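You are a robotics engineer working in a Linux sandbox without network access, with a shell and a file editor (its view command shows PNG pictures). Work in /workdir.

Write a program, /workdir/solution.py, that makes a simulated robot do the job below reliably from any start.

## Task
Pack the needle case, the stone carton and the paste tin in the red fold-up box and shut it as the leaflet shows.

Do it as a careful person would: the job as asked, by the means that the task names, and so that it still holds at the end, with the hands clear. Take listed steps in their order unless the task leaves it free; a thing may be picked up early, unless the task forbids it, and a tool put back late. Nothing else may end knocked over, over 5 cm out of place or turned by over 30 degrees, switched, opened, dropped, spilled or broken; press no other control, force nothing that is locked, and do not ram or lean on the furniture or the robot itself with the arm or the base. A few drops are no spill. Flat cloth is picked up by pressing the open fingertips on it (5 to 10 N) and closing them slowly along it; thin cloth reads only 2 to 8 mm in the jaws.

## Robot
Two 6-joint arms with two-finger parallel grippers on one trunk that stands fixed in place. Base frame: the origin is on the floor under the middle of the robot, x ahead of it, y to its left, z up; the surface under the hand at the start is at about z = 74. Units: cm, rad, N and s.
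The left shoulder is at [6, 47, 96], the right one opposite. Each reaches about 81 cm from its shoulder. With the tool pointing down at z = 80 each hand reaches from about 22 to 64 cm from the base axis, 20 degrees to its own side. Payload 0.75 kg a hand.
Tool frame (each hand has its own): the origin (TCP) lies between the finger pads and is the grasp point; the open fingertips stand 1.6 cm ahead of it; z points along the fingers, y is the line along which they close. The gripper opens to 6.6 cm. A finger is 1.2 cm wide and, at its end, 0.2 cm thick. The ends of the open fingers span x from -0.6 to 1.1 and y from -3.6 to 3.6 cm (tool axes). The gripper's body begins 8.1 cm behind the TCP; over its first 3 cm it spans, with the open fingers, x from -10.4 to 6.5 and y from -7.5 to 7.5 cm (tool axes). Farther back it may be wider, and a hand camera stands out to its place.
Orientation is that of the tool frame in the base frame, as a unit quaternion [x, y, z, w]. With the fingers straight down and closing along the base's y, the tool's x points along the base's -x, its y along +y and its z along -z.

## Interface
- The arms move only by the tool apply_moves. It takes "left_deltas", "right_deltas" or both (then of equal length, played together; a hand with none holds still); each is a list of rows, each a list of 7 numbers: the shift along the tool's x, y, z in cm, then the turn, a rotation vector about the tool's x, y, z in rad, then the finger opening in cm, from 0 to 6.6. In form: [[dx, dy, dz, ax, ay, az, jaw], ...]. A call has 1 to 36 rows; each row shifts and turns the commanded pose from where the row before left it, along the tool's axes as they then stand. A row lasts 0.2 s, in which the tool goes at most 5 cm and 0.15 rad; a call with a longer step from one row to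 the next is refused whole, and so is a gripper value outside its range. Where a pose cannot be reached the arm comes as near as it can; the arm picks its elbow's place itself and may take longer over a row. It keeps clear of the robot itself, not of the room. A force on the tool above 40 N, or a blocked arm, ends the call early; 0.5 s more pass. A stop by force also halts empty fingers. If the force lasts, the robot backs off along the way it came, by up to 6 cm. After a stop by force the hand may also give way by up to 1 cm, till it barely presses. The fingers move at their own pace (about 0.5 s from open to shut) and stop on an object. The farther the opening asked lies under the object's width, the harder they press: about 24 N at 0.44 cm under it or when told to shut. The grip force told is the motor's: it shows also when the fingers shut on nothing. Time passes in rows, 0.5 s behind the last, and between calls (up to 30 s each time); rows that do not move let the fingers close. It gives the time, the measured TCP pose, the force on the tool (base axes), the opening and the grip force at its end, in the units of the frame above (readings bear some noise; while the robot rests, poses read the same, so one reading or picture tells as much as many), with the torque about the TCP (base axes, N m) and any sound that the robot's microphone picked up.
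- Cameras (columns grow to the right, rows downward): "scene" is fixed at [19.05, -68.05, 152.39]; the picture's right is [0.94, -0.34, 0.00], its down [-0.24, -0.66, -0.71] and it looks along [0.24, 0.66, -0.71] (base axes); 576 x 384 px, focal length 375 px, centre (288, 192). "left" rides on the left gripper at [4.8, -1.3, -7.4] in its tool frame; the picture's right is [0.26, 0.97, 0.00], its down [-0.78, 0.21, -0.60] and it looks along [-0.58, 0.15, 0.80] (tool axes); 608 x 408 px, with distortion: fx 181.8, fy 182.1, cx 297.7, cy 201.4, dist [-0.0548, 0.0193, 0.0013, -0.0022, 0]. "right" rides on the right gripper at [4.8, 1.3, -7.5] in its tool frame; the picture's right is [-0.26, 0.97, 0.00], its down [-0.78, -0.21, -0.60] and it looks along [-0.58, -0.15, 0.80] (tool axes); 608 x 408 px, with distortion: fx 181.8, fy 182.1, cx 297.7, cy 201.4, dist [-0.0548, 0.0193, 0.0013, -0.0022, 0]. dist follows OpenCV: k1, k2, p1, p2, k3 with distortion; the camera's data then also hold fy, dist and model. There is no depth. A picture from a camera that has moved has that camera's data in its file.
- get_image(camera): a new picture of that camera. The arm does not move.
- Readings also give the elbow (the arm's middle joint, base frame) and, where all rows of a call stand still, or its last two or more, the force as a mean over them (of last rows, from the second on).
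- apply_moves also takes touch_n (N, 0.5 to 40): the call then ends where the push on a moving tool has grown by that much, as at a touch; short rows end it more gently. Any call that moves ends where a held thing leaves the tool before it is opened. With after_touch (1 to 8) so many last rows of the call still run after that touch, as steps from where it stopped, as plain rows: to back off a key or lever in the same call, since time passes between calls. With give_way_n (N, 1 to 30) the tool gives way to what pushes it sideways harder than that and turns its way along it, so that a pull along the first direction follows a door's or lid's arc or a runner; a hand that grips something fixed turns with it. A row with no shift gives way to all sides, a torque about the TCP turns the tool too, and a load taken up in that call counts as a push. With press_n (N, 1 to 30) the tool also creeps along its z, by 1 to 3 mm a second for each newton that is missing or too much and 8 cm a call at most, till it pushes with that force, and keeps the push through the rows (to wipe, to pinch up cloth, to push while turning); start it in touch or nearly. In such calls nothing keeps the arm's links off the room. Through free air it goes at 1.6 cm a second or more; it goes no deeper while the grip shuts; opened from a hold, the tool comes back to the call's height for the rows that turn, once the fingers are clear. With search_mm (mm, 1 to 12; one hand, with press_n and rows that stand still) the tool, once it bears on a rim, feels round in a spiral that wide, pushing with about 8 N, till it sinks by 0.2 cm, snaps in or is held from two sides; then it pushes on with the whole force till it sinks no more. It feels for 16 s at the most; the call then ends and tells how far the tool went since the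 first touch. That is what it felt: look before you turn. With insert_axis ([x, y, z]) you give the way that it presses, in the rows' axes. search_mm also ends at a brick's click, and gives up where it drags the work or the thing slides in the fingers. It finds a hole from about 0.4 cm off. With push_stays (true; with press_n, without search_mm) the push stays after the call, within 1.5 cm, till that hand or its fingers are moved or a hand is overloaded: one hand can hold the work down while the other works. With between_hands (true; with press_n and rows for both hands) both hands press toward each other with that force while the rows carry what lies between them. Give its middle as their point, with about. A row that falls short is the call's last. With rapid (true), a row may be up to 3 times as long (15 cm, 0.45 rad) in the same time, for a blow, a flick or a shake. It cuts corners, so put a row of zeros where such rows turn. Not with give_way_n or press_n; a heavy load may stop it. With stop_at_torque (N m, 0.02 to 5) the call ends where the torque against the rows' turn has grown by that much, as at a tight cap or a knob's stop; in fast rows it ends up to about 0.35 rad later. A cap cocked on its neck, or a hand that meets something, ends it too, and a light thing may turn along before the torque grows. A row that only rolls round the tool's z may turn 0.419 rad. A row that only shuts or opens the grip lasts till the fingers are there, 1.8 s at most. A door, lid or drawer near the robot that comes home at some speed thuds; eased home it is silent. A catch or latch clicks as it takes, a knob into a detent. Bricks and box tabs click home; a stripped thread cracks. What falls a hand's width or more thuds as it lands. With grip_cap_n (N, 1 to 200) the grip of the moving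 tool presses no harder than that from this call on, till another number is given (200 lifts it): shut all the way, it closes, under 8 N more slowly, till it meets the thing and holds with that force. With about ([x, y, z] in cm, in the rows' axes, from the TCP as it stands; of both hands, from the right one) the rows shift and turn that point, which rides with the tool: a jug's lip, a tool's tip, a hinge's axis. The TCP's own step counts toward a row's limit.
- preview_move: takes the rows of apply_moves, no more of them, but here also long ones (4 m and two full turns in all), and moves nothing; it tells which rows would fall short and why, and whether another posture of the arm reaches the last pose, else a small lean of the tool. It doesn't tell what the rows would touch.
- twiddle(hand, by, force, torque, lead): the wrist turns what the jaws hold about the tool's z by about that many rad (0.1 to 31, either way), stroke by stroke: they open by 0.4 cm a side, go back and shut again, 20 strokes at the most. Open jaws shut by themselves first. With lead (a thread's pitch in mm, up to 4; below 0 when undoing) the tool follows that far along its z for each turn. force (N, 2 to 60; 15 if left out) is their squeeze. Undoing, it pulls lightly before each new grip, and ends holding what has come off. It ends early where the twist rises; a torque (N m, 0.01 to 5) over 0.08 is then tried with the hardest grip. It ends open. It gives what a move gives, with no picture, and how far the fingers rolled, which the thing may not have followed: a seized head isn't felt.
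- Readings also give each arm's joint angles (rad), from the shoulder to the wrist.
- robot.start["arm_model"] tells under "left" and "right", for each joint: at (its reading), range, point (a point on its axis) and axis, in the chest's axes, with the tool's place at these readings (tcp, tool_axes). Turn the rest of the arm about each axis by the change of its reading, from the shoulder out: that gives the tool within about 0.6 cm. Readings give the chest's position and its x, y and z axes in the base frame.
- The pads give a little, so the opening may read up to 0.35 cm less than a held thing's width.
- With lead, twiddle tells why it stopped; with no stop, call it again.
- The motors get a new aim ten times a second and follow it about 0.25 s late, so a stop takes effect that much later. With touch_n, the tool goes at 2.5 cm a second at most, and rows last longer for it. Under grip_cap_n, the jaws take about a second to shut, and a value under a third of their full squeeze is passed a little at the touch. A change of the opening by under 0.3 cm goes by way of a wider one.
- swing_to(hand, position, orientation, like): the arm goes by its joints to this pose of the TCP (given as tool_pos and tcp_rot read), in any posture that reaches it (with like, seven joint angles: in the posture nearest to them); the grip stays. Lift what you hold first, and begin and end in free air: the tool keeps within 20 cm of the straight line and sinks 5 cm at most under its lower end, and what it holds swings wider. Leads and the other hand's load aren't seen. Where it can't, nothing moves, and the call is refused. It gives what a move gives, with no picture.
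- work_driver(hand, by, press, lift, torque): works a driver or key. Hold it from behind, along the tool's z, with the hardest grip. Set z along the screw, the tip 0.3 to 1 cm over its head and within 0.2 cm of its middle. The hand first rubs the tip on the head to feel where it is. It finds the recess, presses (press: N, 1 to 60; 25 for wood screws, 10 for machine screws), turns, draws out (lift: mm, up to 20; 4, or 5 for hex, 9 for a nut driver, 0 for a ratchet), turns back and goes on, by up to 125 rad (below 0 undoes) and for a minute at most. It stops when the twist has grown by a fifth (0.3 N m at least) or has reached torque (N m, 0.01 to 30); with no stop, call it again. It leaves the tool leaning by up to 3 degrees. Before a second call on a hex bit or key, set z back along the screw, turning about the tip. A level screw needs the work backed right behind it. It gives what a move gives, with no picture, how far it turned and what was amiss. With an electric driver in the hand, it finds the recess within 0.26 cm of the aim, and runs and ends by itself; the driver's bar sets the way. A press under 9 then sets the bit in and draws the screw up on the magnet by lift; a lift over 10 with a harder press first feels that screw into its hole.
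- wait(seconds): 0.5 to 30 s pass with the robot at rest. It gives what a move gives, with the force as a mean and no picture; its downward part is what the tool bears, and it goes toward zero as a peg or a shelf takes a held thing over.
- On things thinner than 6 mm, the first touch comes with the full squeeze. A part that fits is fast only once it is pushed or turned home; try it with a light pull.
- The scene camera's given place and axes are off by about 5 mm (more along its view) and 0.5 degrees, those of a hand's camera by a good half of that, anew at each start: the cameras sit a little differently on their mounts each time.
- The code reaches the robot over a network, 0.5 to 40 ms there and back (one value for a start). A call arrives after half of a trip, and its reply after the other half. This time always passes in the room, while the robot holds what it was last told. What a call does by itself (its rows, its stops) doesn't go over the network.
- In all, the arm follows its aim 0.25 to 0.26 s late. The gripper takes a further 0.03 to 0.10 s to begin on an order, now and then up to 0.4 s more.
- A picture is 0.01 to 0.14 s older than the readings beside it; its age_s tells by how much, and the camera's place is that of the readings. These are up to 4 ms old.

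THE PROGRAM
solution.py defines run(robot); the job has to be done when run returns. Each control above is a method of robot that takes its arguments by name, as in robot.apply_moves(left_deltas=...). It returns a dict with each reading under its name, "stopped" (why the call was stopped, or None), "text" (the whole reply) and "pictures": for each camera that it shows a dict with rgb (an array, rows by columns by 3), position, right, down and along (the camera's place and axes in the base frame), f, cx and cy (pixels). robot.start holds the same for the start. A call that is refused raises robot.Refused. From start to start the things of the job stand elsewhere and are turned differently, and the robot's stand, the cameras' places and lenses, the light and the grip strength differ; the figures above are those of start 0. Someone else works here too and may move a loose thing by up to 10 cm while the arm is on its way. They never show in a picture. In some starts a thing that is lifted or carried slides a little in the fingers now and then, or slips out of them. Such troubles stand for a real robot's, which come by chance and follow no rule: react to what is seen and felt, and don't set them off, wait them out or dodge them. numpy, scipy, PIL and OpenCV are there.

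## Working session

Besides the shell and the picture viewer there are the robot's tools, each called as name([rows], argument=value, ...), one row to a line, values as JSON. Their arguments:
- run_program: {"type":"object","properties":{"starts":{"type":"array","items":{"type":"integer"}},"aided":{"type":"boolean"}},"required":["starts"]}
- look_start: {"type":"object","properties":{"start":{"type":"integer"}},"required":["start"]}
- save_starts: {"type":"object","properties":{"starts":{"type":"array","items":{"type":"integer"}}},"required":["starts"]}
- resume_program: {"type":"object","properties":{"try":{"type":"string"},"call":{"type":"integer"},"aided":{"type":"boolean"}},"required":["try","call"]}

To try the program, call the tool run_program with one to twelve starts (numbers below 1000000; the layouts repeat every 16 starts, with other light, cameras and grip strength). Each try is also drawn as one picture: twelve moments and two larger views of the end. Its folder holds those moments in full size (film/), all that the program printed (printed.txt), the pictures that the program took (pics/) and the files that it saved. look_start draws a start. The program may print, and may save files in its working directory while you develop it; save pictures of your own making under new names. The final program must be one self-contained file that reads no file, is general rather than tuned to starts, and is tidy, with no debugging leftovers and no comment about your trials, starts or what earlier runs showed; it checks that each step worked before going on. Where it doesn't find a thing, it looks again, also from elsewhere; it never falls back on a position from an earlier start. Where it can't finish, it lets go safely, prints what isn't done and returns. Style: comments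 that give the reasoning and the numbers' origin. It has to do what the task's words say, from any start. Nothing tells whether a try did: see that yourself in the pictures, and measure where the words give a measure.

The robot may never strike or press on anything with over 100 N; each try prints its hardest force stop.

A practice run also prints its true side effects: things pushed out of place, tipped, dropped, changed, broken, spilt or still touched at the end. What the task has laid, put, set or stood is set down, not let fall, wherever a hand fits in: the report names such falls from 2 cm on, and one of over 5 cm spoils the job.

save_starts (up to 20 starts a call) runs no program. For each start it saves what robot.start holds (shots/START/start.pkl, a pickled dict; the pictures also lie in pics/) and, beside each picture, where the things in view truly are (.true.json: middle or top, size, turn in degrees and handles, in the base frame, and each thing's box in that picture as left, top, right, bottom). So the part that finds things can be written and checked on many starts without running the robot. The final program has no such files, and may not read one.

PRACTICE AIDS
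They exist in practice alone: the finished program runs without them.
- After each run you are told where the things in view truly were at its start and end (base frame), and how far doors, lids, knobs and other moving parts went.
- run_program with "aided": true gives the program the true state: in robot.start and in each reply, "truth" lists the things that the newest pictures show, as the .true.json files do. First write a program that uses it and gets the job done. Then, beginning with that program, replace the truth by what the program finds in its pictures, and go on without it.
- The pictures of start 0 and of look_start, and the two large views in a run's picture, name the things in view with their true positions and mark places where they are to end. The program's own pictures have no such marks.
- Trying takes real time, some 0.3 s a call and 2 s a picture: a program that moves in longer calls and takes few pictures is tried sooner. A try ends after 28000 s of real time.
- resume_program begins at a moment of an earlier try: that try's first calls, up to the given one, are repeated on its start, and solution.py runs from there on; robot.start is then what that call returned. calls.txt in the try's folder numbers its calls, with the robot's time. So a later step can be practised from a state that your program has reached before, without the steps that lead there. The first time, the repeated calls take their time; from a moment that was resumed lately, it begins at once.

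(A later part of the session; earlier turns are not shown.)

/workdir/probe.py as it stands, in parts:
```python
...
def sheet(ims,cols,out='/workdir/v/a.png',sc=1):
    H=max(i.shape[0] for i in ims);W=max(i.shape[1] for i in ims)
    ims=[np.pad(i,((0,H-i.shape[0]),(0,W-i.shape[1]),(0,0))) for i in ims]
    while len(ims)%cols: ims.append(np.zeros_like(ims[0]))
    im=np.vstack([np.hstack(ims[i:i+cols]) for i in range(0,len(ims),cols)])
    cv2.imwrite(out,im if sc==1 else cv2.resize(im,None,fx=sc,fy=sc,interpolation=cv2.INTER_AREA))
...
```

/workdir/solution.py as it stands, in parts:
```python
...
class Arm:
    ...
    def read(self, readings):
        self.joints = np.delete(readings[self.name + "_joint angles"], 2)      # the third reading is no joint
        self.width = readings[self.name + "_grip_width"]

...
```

```bash
cd /workdir && sed -n 1521,2009p solution.py
```

```text
            break
        robot.lift([holder], 2.5)
    robot.lift([holder], 1.5)
    robot.move(holder, backed(holder.goal, 10))     # straight up, it would pass too near the other hand's camera
    robot.travel({holder: holder.parked()})
    robot.move(arm, (T, 3.0 if robot.clicked else OPEN, NO_PUSH), T, T, raised(T, 8))


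def tip_tray(robot, arm, box, angle):
    """Swing the empty tray up about the back wall's foot with a pad on the front wall, as in `heave`."""
    s, reach, height = Stance(arm, box.crease("back", inward=True)), 2 * WALL_Y + CARD / 2, 1.5

    def at(a, off=0.0):
        return s.at((reach + off) * cos(a) - height * sin(a), (reach + off) * sin(a) + height * cos(a), 12)

    arm.jaw = OPEN
    robot.travel({arm: raised(at(0, 1.5), 7)})
    arc = [(at(a), OPEN, min(1.5, a / 8) * s.radial(a + 90) - 8 * s.radial(a)) for a in np.linspace(0, angle, 9)]
    robot.move(arm, at(0, 1.5), at(0), *arc, speed=7)
    robot.wait(2)
    T = at(angle / 4, 1.5)
    robot.move(arm, *[(A, OPEN, force / 2) for A, _, force in arc[-2:1:-1]], (T, OPEN, NO_PUSH), raised(T, 7))


def grip_front(robot, arm, box):
    """Hold the box down by its finished front wall, which is 1 cm thick."""
    T = Stance(arm, box.crease("front")).at(CARD / 2, 3.0, 0, 1.05)
    arm.jaw = 3.2
    robot.travel({arm: raised(T, 6)})
    robot.move(arm, T, (T, 0.0), T, T, (T, 0.0, -20 * UP))


def raise_back(robot, arm, box):
    """Take the flap's raised edge and swing the whole row up about the back wall's foot."""
    hem = Hem(arm, box, BACK_ROW)
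    hem.scoop(robot)
    # Kept taut, the row bends at its foot.
    now, square, rest = hem.shape(), (84, 6, -6), (32, 4, 0)
    robot.move(arm, *hem.way(now, (30, 8, 0), square, push=2 * UP), speed=9)
    robot.wait(3)
    robot.move(arm, *hem.way(square, rest), speed=9)
    hem.release(robot, rest)


def twist_wing(robot, arm, box, s):
    """Pinch a wing's rear corner and roll it over the lid."""
    name, final, rest = "wing" + SIGN[s], 153, 88

    def at(angle):
        # Slanting the hand keeps its inner finger off the lid; done earlier, it would straighten the wrist.
        T, slant = box.panel(name, {**box.angles, name: angle}), np.interp(angle, [0, 55, 120], [8, 12, 28])
        R = tool_axes(-T[:3, 1] * cos(slant) - s * T[:3, 0] * sin(slant), s * T[:3, 2])
        return with_tip(R, carry(T, (s * (WING_X + 3.3), 26.2, CARD / 2)))

    first = box.angles[name]
    T, arm.jaw = at(first), 3.0
    robot.travel({arm: backed(T, 6)})
    robot.move(arm, T, (T, 0.0), T, T, T, speed=6)
    check_pinch(arm, "wing")
    robot.move(arm, *map(at, np.linspace(first, final, 16)), speed=6)
    robot.wait(10)
    T = at(rest)
    robot.move(arm, *map(at, np.linspace(final, rest, 6)), (T, 2.0), T, backed(T, 6))
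    box.angles[name] = rest


def fold_flap(robot, arm, box):
    """Take the flap, which now stands free in the air, and curl it over."""
    hem = Hem(arm, box, BACK_ROW)
    back, lid, flap = hem.shape()
    now, rest = (back - 2, lid, max(35 - back - lid, flap)), (30, 3, 66)
    T, arm.jaw = hem.at(now)[0], OPEN
    robot.travel({arm: backed(T, 6)})
    robot.move(arm, T, (T, 0.0), T, T, T)
    check_pinch(arm, "flap")
    robot.move(arm, *hem.way(now, (20, 12, 30), (14, 8, 115)), speed=9)
    robot.wait(3)
    robot.move(arm, *hem.way((14, 8, 115), rest), speed=9)
    hem.release(robot, rest)


def shut_lid(robot, fore_arm, aft_arm, box):
    """One hand brings the lid over and holds the rear corner; the other steers the flap in behind the front wall."""
    fore, rear = Stance(fore_arm, box.crease("front")), Stance(aft_arm, box.crease("back"))

    def under_lid(back, lid, r, lean, jaw, off=0.3):
        """The inner finger on the lid's outside, r from its crease."""
        x = WALL * cos(back) + r * cos(back + lid) + off * sin(back + lid)
        z = WALL * sin(back) + r * sin(back + lid) - off * cos(back + lid) + CARD / 2
        return rear.at(x, z, lean, jaw, -1), jaw

    def on_lid(gape, lean, jaw, r=14.1):
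        """The other hand's inner finger on top of the lid, which gapes by that angle."""
        return fore.at(r * cos(gape) - 2 * WALL_Y, HEIGHT + r * sin(gape), lean, jaw, -1), jaw

    # A fingertip before the front wall keeps the box from sliding while the lid is pushed up from behind.
    fore_arm.jaw = aft_arm.jaw = 0.0
    back, lid = box.angles["back"], box.angles["lid"]
    T, _ = under_lid(back - 4, lid, 13.3, 68, 0.0, 1.0)
    robot.travel({fore_arm: fore.at(2.5, 9, 50, 0), aft_arm: backed(T, 8)})
    robot.follow({fore_arm: [fore.at(2.5, 3.5, 50, 0), fore.at(0.45, 3, 50, 0)], aft_arm: [backed(T, 4), T]})
    stops = [(50, 10, 13, 68, 0), (62, 28, 11, 66, 1), (72, 38, 7.5, 65, 5.5), (80, 40, 5.8, 65, OPEN)]
    stops = [(back, lid, 13.3, 68, 0)] + [stop for stop in stops[:-1] if stop[0] > back] + stops[-1:]
    robot.move(aft_arm, *[under_lid(*stop) for stop in between(stops, 4)])
    # With the outer fingertip on the back wall the hand tips forward, and the inner finger takes the lid down.
    robot.move(aft_arm, (rear.at(0.1, 3.8, 65), OPEN, -2.5 * rear.out), speed=4)
    robot.move(aft_arm, *[rear.at(0.1, 3.8, lean) for lean in np.linspace(60, 33, 6)], speed=5)
    # The flap rests at about 65 degrees and would miss the box: the outer finger holds it in as the lid goes down.
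    robot.move(fore_arm, fore.at(5, 5, 50, 0), (fore.at(5, 14, 35, 0), 6.2), on_lid(44, 15, 6.2), speed=9)
    robot.move(fore_arm, on_lid(32, 15, 6.2), on_lid(25, 15, 6.2), on_lid(19, 16, 6.2), speed=5)
    stops = [(19, 16, 6.2), (19, 20, 4.7), (19, 31, 3.4), (18, 45, 2.6)]
    robot.move(fore_arm, *[on_lid(*stop) for stop in between(stops, 4)], speed=4)
    robot.move(fore_arm, on_lid(14, 45, 2.6), on_lid(10.5, 44, 2.6), speed=3)
    robot.move(aft_arm, rear.at(0.15, 3.8, 24), (rear.at(0.15, 3.7, 14), OPEN, -3 * UP - 1.5 * rear.out), speed=5)
    # Nothing stops the lid when it is level, so it is pressed down by position.
    T = on_lid(0, 40, 0.0, 14.0)[0]
    robot.move(fore_arm, backed(fore_arm.goal, 3), on_lid(20, 40, 0.0, 13.5), raised(T, 1.5), raised(T, 0.3), speed=5)
    robot.lower_to(fore_arm, T, 0.3)
    T = aft_arm.goal
    robot.move(aft_arm, (T, OPEN, -5 * rear.out), T, T, (T, OPEN, NO_PUSH), backed(T, 2), backed(T, 10))
    robot.lift([fore_arm], 10)


# ---------------------------------------------------------------------------------------------------- the job

def look(robot, box, cameras, *guesses, scan=()):
    """Update the model from new pictures; each guess is {crease: angle} for a state that the box may be in."""
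    pictures = [robot.picture(camera) for camera in cameras]
    if box.fit(pictures, guesses, scan):
        return
    if None not in cameras:
        pictures.append(robot.picture())
    believed = box.place
    box.search(pictures)
    if not box.fit(pictures, guesses, scan):
        box.place = believed
        raise Stuck("the box does not look as it should")


def shapes(row, *angles):
    """Guesses for a row of creases."""
    return [dict(zip(row, shape)) for shape in angles]


def viewing_pose(arm, point, distance=26, tilt=22):
    """A pose from which the camera has `point` in the part of its picture that the fingers leave clear."""
    away = -LEFT * arm.side
    axes = [tool_axes(away * tan(angle) - UP, np.cross(UP, away)) for angle in range(tilt, 60, 4)]
    poses = [pose(R, point - R @ (arm.mount[:3, 3] + distance * vec(-0.17, 0, 1))) for R in axes]
    return next(filter(arm.reaches, poses), poses[0])


def leaflet_foot(pictures, box):
    """The least x at which the leaflet, a leaning board 42 cm wide, meets the table, and how well that is seen.

    Its plane is the one on which the pictures agree best about where the red drawings are.
    """
    blank, layers = footprint(flat_outlines(box.place), 1.5).astype(np.float32), []
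    for picture in pictures:
        pixels = np.indices(picture.red.shape)[::-1].reshape(2, -1).T
        cells = (picture.on_level(pixels, TABLE_Z) - MAP[0, 0])[:, 1::-1].reshape(*picture.red.shape, 2) / CELL
        layers.append(np.dstack([picture.red * (1 - sample(blank, cells)), picture.light]))
    y, z = np.meshgrid(np.arange(-36, 36, CELL), np.arange(2, 22, CELL))

    def agreement(plane):
        points = np.dstack([plane[0] + plane[1] * y + z * tan(LEAFLET_LEAN), y, TABLE_Z + z])
        views = [cv2.split(sample(layer, picture.project(points))) for layer, picture in zip(layers, pictures)]
        return sum(np.sum(red * (also_red - light / 2)) for (red, _), (also_red, light) in permutations(views, 2))

    x, slope = max(product(np.arange(50, 76, 0.5), np.arange(-0.45, 0.46, 0.05)), key=agreement)
    x, slope = max(product(x + np.linspace(-1, 1, 11), slope + np.linspace(-0.05, 0.05, 11)), key=agreement)
    return x - 21 * abs(slope), agreement((x, slope))


class Job:
    """The fore arm is the one at the front wall's end of the box, the aft arm the one at the lid's end."""
    # Where the box's origin is put along y (toward the fore arm), so that both arms reach what a stage needs.
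    SIDES_Y, EARS_Y, CURL_Y, ROLL_Y = 7, 1, 9, 3

    def __init__(self, link):
        self.robot, self.locked = Robot(link), ()
        # The slots keep the things 1.8 cm from the wings and leave room for the opening fingers, in this order.
        self.items = [Item("needle case", (12.5, 3.4, 1.9), "blue", (-4.3, 0.2, 90)),
                      Item("stone carton", (8.5, 3.0, 2.0), "yellow", (2.5, 3.3, 0)),
                      Item("paste tin", (5.4, 5.4, 2.0), "green", (2.4, -2.4, 90))]

    def stages(self):
        return [("find the box and the things", self.survey), ("make room", self.make_room),
                ("fold up the sides", self.sides), ("fold in the ears", self.ears),
                ("crease the front wall", self.crease_front), ("lock the front wall", self.lock_front),
                ("crease the back wall", self.crease_back), ("pack the things", self.pack),
                ("raise the back wall", self.back), ("fold the lid's wings", self.wings),
                ("fold the flap", self.flap), ("shut the lid", self.lid)]

    def until(self, done, action, *args):
        """Do something, up to four times, till the pictures bear it out."""
        for _ in range(4):
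            try:
                action(*args)
            except Stuck as trouble:
                print("Trying again:", trouble)
                self.let_go()
                self.look_afresh()
            if done():
                return
        raise Stuck("four attempts did not do it")

    def let_go(self):
        """Take all force off, open the jaws a little, draw back and park."""
        robot = self.robot
        for arm in robot.arms:
            T = arm.goal
            robot.move(arm, (T, arm.jaw, NO_PUSH), (T, min(OPEN, arm.width + 1.5)), T, T, backed(T, 2))
            rise(robot, arm, 14)
        robot.travel({arm: arm.parked() for arm in robot.arms})

    def look_afresh(self):
        """After a mishap any crease that has been worked on, and is not locked, may stand elsewhere."""
        loose = [name for name, angle in self.box.angles.items() if abs(angle) > 3 and name not in self.locked]
        self.inspect({self.fore: -8, self.aft: 14}, distance=36, scan=loose)

    def inspect(self, ys, *guesses, scan=(), distance=26):
        """Look at the box, each camera of {arm: y} at that place on its middle line."""
        for arm in ys:
            arm.jaw = OPEN
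        self.robot.travel({arm: viewing_pose(arm, self.box.at(0, y, 2), distance) for arm, y in ys.items()})
        look(self.robot, self.box, list(ys), *guesses, scan=scan)

    def work_place(self, y, lifted=0):
        """Where the box should lie for a stage; `lifted` is the sign of a side that is to be taken by its edge."""
        half = SIDE_X + SIDE
        # A finger beside the near edge needs the table under it (x = 25.7 or more is safe) and room from the platform.
        x, behind = 26.5 + half if lifted else 38.3, half + 0.2
        if lifted == -self.near:
            behind = half + 1.8     # room for a finger before the leaflet
        elif lifted and self.box.angles["side" + SIGN[-lifted]] > 78:
            behind = 13.1           # with the far side up, the lid's wing sticks out farthest
        yaw = self.box.place[2] + wrapped(self.yaw - self.box.place[2])
        return vec(min(x, self.foot - behind), y * self.fore.side, yaw)

    def bring(self, place):
        """Slide the box to a place, unless it is there."""
        box, hands = self.box, {self.fore: -1, self.aft: 22}
        for slack in (1, 1, 1.3, 2):
            # Only across the table is the room scarce.
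            if (np.abs(place - box.place) < slack * vec(0.5 if self.foot < 58 else 0.9, 1.5, 3)).all():
                return
            drag(self.robot, box, place - box.place, hands)
            look(self.robot, box, hands)
        raise Stuck("the box does not slide to where it is wanted")

    def survey(self):
        robot = self.robot
        self.box = box = calibrate(robot)
        # The box is turned the shorter way round till it lies along the table; `near` is the sign of its near side.
        self.near = 1 if cos(box.place[2]) < 0 else -1
        self.yaw = 180 if self.near > 0 else 0
        self.fore, self.aft = robot.arms[::self.near]
        pictures = [robot.picture(camera) for camera in (None, *robot.arms)]
        foot, clarity = leaflet_foot(pictures, box)
        if clarity < 300:       # in plain view it scores 400 to 1800
            robot.travel({arm: pose(position=-14 * arm.side * LEFT) @ arm.parked() for arm in robot.arms})
            foot, clarity = leaflet_foot(pictures + [robot.picture(camera) for camera in (None, *robot.arms)], box)
            robot.travel({arm: arm.parked() for arm in robot.arms})
        # If it stays unclear, the hands keep to the least room in which the job can be done.
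        self.foot = self.fore.leaflet_x = self.aft.leaflet_x = foot if clarity > 150 else 52.5
        for item in self.items:
            find_item(robot, item, pictures)

    def needed_room(self):
        """Map of what the blank will slide over, and of the lane in which a hand scoops up the front wall."""
        stops = [self.box.place, self.work_place(self.SIDES_Y, self.near), self.work_place(self.EARS_Y),
                 self.work_place(self.CURL_Y)]
        outlines = [outline for place in [stops[0]] + between(stops, 8) for outline in flat_outlines(place)]
        return footprint(outlines + [carry(lying(*stops[-1]), [(-3, 0, 0), (3, 0, 0), (3, -28, 0), (-3, -28, 0)])], 2)

    def others(self, item):
        return [other for other in self.items if other is not item]

    def set_aside(self, item):
        """Carry a thing to the nearest free place at an end of the table."""
        taken = self.needed_room() | footprint([other.outline_at(other.place) for other in self.others(item)], 2.5)
        places = [vec(x, y * np.sign(item.place[1]), yaw)
                  for x in range(30, int(self.foot) - 2, 2) for y in range(33, 48, 2) for yaw in (0, 90)]
        for place in sorted(places, key=lambda place: item.apart(place, item.place)):
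            x, y = np.abs(item.outline_at(place)).T
            if (x.min() > 27 and y.max() < 50 and not (footprint([item.outline_at(place)], 1) & taken).any()
                    and plan_grasp(self.robot, self.box, item, self.others(item), place)):
                return move_item(self.robot, self.box, item, self.others(item), place)
        raise Stuck(f"there is no free place for the {item.name}")

    def make_room(self):
        for item in self.items:
            def clear():
                return not (footprint([item.outline_at(item.place)]) & self.needed_room()).any()

            if not clear():
                self.until(clear, self.set_aside, item)

    def sides(self):
        """Fold up the two sides. Each hand keeps to its own half of the box.

        Each side is first pinned while the rest of the blank is tipped up about its crease, which leaves it
        standing 10 to 15 degrees off the table; from there a pad can sweep it over.
        """
        robot, box, near, angles = self.robot, self.box, self.near, self.box.angles
        hands, tries = {near: self.aft, -near: self.fore}, {near: 0, -near: 0}
        names = {s: "side" + sign for s, sign in SIGN.items()}

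        def tip():
            # The flatter side is pinned. The more the other one stands up already, the better the pad takes it.
            s = min(tries, key=lambda s: angles[names[s]] + 2 * tries[s])
            tries[s] += 1
            self.bring(self.work_place(self.SIDES_Y, -s))
            C = box.crease(names[s], inward=True)
            hold_down(robot, hands[s], box.at(s * (SIDE_X + 2.3), 0), 20, 5 * C[:3, 0], 30)
            heave(robot, hands[-s], C, 2 * SIDE_X + SIDE, 47)
            robot.lift([hands[s]], 9)
            look(robot, box, robot.arms, *({names[s]: a, names[-s]: angles[names[-s]]} for a in (14, 0)))

        def fold(s, name):
            self.bring(self.work_place(self.SIDES_Y, s))
            stagger = 2 * box.way(0, 1)[1] * hands[s].side      # each hand a little toward its own shoulder
            C = box.crease(name, stagger)
            hold_down(robot, hands[-s], box.at(-4.5 * s, -stagger), 20, 4 * C[:3, 0])
            sweep_side(robot, hands[s], C, angles[name])
            robot.lift([hands[-s]], 9)
            look(robot, box, robot.arms, {name: 88}, {name: 55}, {name: angles[name]})

        for least, of in ((3, max), (7, min)):
            self.until(lambda: of(angles[name] for name in names.values()) > least, tip)
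        for s in (-near, near):
            self.until(lambda: angles[names[s]] > 78, fold, s, names[s])

    def ears(self):
        robot, box = self.robot, self.box

        def fold(end, arm, holder, y, least):
            self.bring(self.work_place(self.EARS_Y))
            pair = [end + sign for sign in "+-"]
            # Folding a side presses its ears on the table and leaves them bent outward, by up to 45 degrees.
            self.inspect({arm: 1.1 * y}, scan=pair)
            hold_down(robot, holder, box.at(0, -1.15 * y), 15)
            for name in pair:
                # The front ears get caught in the front wall. Those at the back have to stand square by
                # themselves, or the lid's wings would come down on them; so they are folded much further.
                if box.angles[name] <= least and end == "front ear":
                    twist_ear(robot, arm, box, name, 142, 6)
                elif box.angles[name] <= least:
                    twist_ear(robot, arm, box, name, 115, 1)
                    squeeze_ear(robot, arm, box, name)
            robot.lift([holder], 10)
            self.inspect({arm: y, holder: -0.5 * y}, scan=pair)

        for end, *how, least in (("front ear", self.fore, self.aft, -9, 68), ("back ear", self.aft, self.fore, 9, 78)):
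            self.until(lambda: min(box.angles[end + sign] for sign in "+-") > least, fold, end, *how, least)

    def crease_front(self):
        robot, box, fore, aft, angles = self.robot, self.box, self.fore, self.aft, self.box.angles

        def curl():
            self.bring(self.work_place(self.CURL_Y))
            self.inspect({fore: -15, aft: 3}, distance=24)
            before = [angles[name] for name in FRONT_ROW]
            curl_front(robot, fore, aft, box, self.near)
            self.inspect({fore: -13, aft: 3}, *shapes(FRONT_ROW, (24, 2, 65), before))

        self.until(lambda: angles["front"] > 15 and angles["top"] + angles["inner"] > 45, curl)

    def lock_front(self):
        robot, box, fore, aft, angles = self.robot, self.box, self.fore, self.aft, self.box.angles
        locked = {"front": 90, "top": 86, "inner": 94, "front ear+": 90, "front ear-": 90, "side+": 89, "side-": 89}

        def roll():
            self.bring(self.work_place(self.ROLL_Y))
            hold_down(robot, aft, box.at(2 * self.near, 3), 20, 4 * box.way(0, -1), 34)
            for name in ("side+", "side-"):
                if angles[name] < 84:
                    nudge_side(robot, fore, box, name)
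            rise(robot, fore, 14)
            self.inspect({fore: -13})
            roll_front(robot, fore, aft, box, self.near)
            # Unless its tabs hold it, the wall springs back by 30 degrees or so.
            self.inspect({fore: -9, aft: 3}, locked, {"front": 58, "top": 45, "inner": 65})

        self.until(lambda: angles["front"] > 80 and angles["top"] + angles["inner"] > 160, roll)
        self.locked = locked
        # The tabs click a little before they are fully home, so the ridge is pressed once more above the inner wall.
        hold_down(robot, fore, box.at(0, 0.2 - EAR_Y, WALL), 26, tilt=0)
        robot.wait(3)
        robot.lift([fore], 7)

    def crease_back(self):
        """While the tray is empty, tipping it leaves the lid's end off the table, where a hand can take it later."""
        robot, box, further_each_time = self.robot, self.box, iter((33, 39, 45, 51))

        def tip():
            self.bring(self.work_place(self.ROLL_Y))
            hold_down(robot, self.aft, box.at(0, WALL_Y + 3.5), 20, 5 * box.way(0, -1), 40)
            tip_tray(robot, self.fore, box, next(further_each_time))
            robot.lift([self.aft], 10)
            self.inspect({self.fore: -5, self.aft: 24}, *shapes(BACK_ROW, (9, 0, 0), (0, 0, 0)), distance=30)

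        self.until(lambda: box.end_height(BACK_ROW) > 2.2, tip)

    def pack(self):
        robot, box = self.robot, self.box

        def slot(item):
            x, y, yaw = item.slot
            return vec(*box.at(x * self.near, y)[:2], box.place[2] + yaw)

        def put(item):
            if not plan_grasp(robot, box, item, self.others(item), slot(item)):
                self.set_aside(item)
            move_item(robot, box, item, self.others(item), slot(item))

        for item in self.items:
            self.until(lambda: item.apart(item.place, slot(item)) < 1.0, put, item)

    def look_at_lid(self, *guesses):
        self.aft.jaw = OPEN
        self.robot.travel({self.aft: viewing_pose(self.aft, self.box.at(0, 25, 8), 30, 30)})
        look(self.robot, self.box, [self.aft, None], *guesses)

    def hold_front(self):
        """Have the fore hand hold the box, unless it does already."""
        if not self.fore.push.any():
            self.inspect({self.fore: -8, self.aft: 22}, distance=34 if self.box.angles["back"] > 5 else 26)
            grip_front(self.robot, self.fore, self.box)

    def back(self):
        def lift():
            self.hold_front()
            raise_back(self.robot, self.aft, self.box)
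            self.look_at_lid(*shapes(BACK_ROW, *((a, 5, 0) for a in range(4, 45, 8))))

        self.until(lambda: self.box.angles["back"] > 20, lift)

    def wings(self):
        robot, box, aft, angles = self.robot, self.box, self.aft, self.box.angles

        def fold(s, name):
            self.hold_front()
            before = angles[name]
            twist_wing(robot, aft, box, s)
            self.look_at_lid({name: 85}, {name: 55}, {name: before})

        for s in (self.near, -self.near):
            self.until(lambda: angles["wing" + SIGN[s]] > 78, fold, s, "wing" + SIGN[s])

    def flap(self):
        robot, box, fore, angles = self.robot, self.box, self.fore, self.box.angles

        def fold():
            self.hold_front()
            fold_flap(robot, self.aft, box)
            self.look_at_lid(*shapes(BACK_ROW, *((a, 3, b) for a in (20, 28, 36) for b in (65, 20))))

        self.until(lambda: angles["flap"] > 50, fold)
        robot.move(fore, (fore.goal, 0.0, NO_PUSH), (fore.goal, 3.2), fore.goal, fore.goal, raised(fore.goal, 8))

    def lid(self):
        robot, box, angles = self.robot, self.box, self.box.angles

        def shut():
            shut_lid(robot, self.fore, self.aft, box)
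            robot.wait(5)       # a lid that does not hold has opened by then
            states = [(90, 90, 90), (85, 82, 70), (75, 65, 65), (55, 50, 65), (50, 25, 65)]
            self.inspect({self.fore: -8, self.aft: 8}, *shapes(BACK_ROW, *states), distance=34)

        self.until(lambda: angles["back"] > 82 and angles["back"] + angles["lid"] > 175, shut)


def run(robot):
    job = Job(robot)
    stages = job.stages()
    for number, (_, stage) in enumerate(stages):
        try:
            stage()
        except (Stuck, robot.Refused) as trouble:
            print(f"Stopped: {trouble}. Not done: " + "; ".join(text for text, _ in stages[number:]) + ".")
            break
    else:
        print("The three things are packed and the box is shut.")
    try:
        job.let_go()
    except (Stuck, robot.Refused) as trouble:
        print("The hands could not be parked:", trouble)
```

```bash
cd /workdir && ls runs/096_start228/pics/*.png | xargs -n1 basename | tr '\n' ' '; echo; tail -2 runs/096_start228/calls.txt; for r in runs/095_* runs/096_*; do echo -n "$r: "; tail -1 $r/calls.txt | tr '\n' ' '; cmp -s $r/solution.py solution.py && echo -n " same-version "; cat $r/printed.txt | tr '\n' '|'; echo; done
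```

```text
000_left.png 000_right.png 000_scene.png 003_scene.png 005_left.png 008_left.png 011_left.png 013_left.png 016_left.png 019_left.png 021_left.png 023_left.png 026_left.png 030_right.png 032_right.png 035_right.png 037_right.png 040_right.png 043_right.png 045_right.png 047_right.png 050_right.png 052_scene.png 053_scene.png 054_left.png 055_right.png 057_left.png 058_right.png 059_scene.png 061_right.png 063_right.png 067_right.png 071_right.png 073_left.png 075_left.png 079_left.png 084_left.png 092_left.png 093_right.png 094_scene.png 100_left.png 101_right.png 108_left.png 109_right.png 116_left.png 117_right.png 131_left.png 132_right.png 141_left.png 142_right.png 147_left.png 148_right.png 162_left.png 163_right.png 177_left.png 178_right.png 190_left.png 191_right.png 203_left.png 204_right.png 213_left.png 214_right.png 216_left.png 220_left.png 230_left.png 238_left.png 239_right.png 241_right.png 245_right.png 256_right.png 267_right.png 268_left.png 276_left.png 277_right.png 279_left.png 280_right.png 300_left.png 301_right.png 308_left.png 309_right.png 317_left.png 341_left.png 342_right.png 356_left.png 357_right.png 359_left.png 361_left.png 365_left.png 368_left.png 370_right.png 372_right.png 375_right.png 378_right.png 380_left.png 382_left.png 386_left.png 389_left.png 391_left.png 392_right.png 404_right.png 405_scene.png 412_right.png 413_scene.png 422_right.png 423_scene.png 431_right.png 432_scene.png 450_left.png 451_right.png 
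403 932.9 s apply_moves
404 935.7 s apply_moves
runs/095_start224: 381 903.6 s apply_moves  same-version The three things are packed and the box is shut.|
runs/095_start225: 393 900.3 s apply_moves  same-version The three things are packed and the box is shut.|
runs/095_start226: 374 878.1 s apply_moves  same-version The three things are packed and the box is shut.|
runs/095_start227: 358 868.9 s apply_moves  same-version The three things are packed and the box is shut.|
runs/095_start229: 375 884.4 s apply_moves  same-version The three things are packed and the box is shut.|
runs/095_start232: 386 900.0 s apply_moves  same-version The three things are packed and the box is shut.|
runs/095_start237: 359 855.6 s apply_moves  same-version The three things are packed and the box is shut.|
runs/095_start238: 383 909.6 s apply_moves  same-version Trying again: the paste tin is not in the jaws|The three things are packed and the box is shut.|
runs/096_start228: 404 935.7 s apply_moves  same-version Trying again: the box does not look as it should|The three things are packed and the box is shut.|
runs/096_start230: 389 893.8 s apply_moves  same-version The three things are packed and the box is shut.|
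runs/096_start231: 359 862.4 s apply_moves  same-version The three things are packed and the box is shut.|
runs/096_start233: 327 825.2 s apply_moves  same-version The three things are packed and the box is shut.|
runs/096_start234: 376 885.1 s apply_moves  same-version The three things are packed and the box is shut.|
runs/096_start235: 365 872.6 s apply_moves  same-version The three things are packed and the box is shut.|
runs/096_start236: 386 872.2 s apply_moves  same-version The three things are packed and the box is shut.|
runs/096_start239: 354 850.0 s apply_moves  same-version The three things are packed and the box is shut.|
```

```bash
cd /workdir && python3 - <<'E'
import cv2,probe,os
R='runs/096_start228/pics/'
ims=[]
for n in ['059_scene','092_left','093_right','094_scene','100_left','101_right']:
    i=cv2.imread(R+n+'.png')
    if 'scene' not in n: i=i[::-1,::-1].copy()
    else: i=cv2.resize(i,(608,408))
    cv2.putText(i,n,(5,20),0,.7,(0,200,0),2); ims.append(i)
probe.sheet(ims,3)
E
```

```text
(no output)
```

View /workdir/v/a.png

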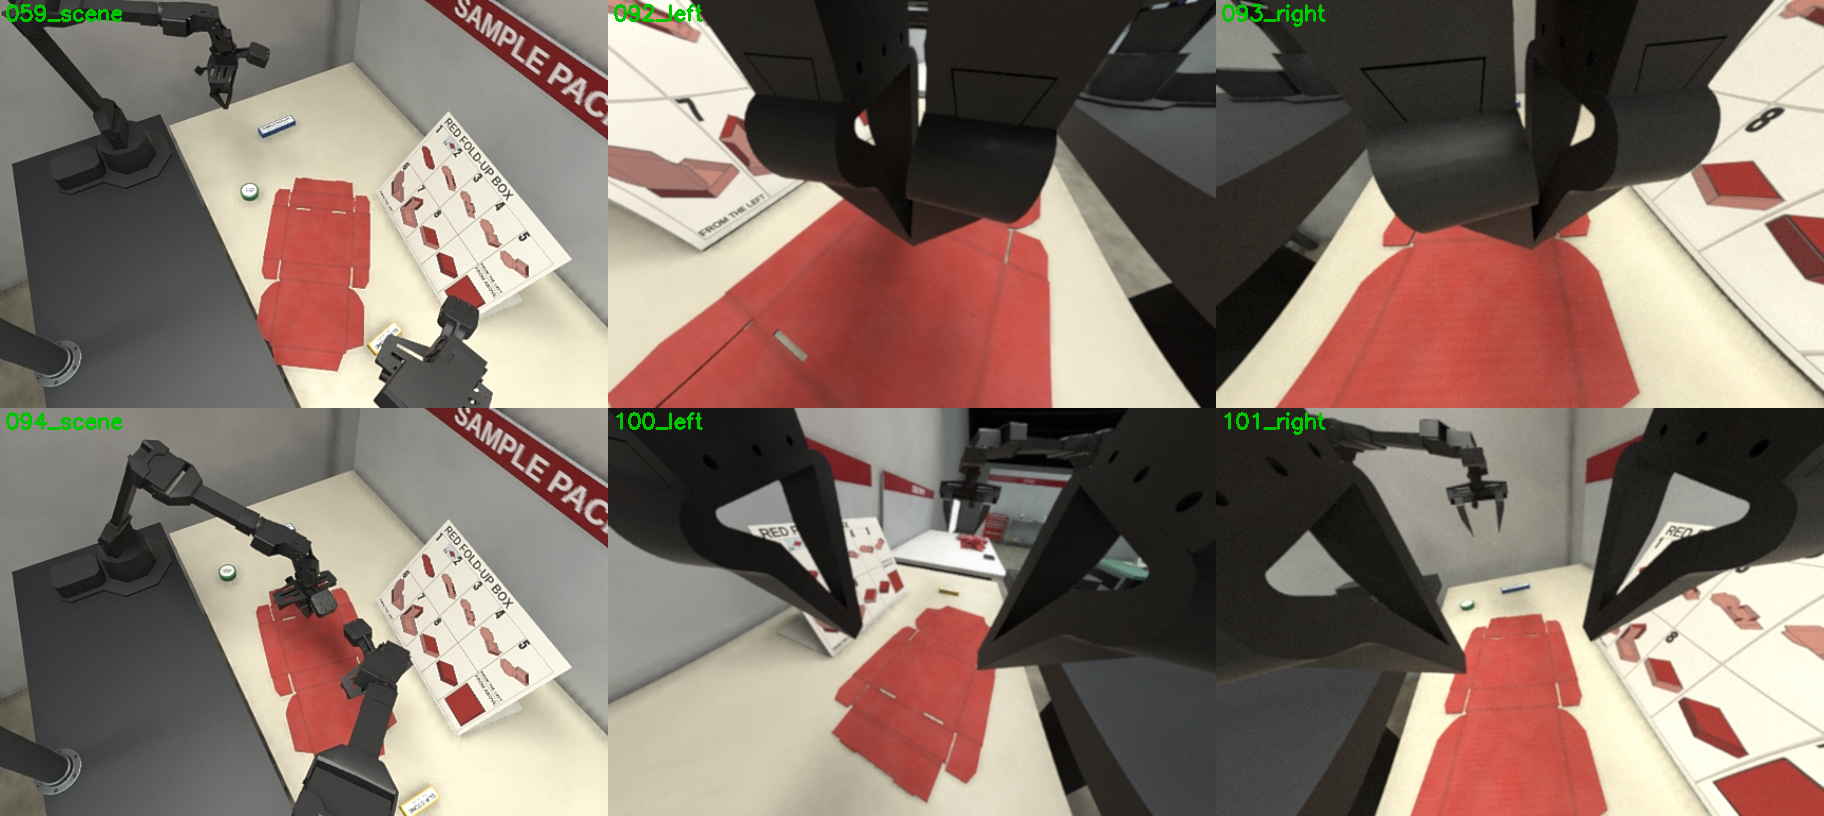

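```bash
cd /workdir && for r in $(ls -d runs/*_start25 runs/*_start222); do echo "$r: $(grep -E 'Stopped|Trying|packed|Error' $r/printed.txt | cut -c1-170 | tr '\n' '|')"; done; ls -la solution.py; python3 -c "import ast;ast.parse(open('solution.py').read());print('ok')"; grep -nE "open\(|imread|pickle|truth" solution.py
```

```text
runs/059_start25: Trying again: a hand met something on its way|Trying again: the left hand does not reach the front ear|Trying again: the left hand does not reach the front ear|Trying again: the left hand does not reach the front ear|Trying again: the left hand does not reach the front ear|Stopped: four attempts did not do it. Not done: fold in the ears; crease the front wall; lock the front wall; fold the lid's wings; pack the things; raise the back wall a|
runs/060_start25: 
runs/089_start222: Stopped: four attempts did not do it. Not done: fold up the sides; fold in the ears; crease the front wall; lock the front wall; crease the back wall; pack the things; ra|
runs/090_start222: 
runs/091_start222: 
runs/092_start222: 
-rw-r--r-- 1 agent agent 103066 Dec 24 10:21 solution.py
ok
```

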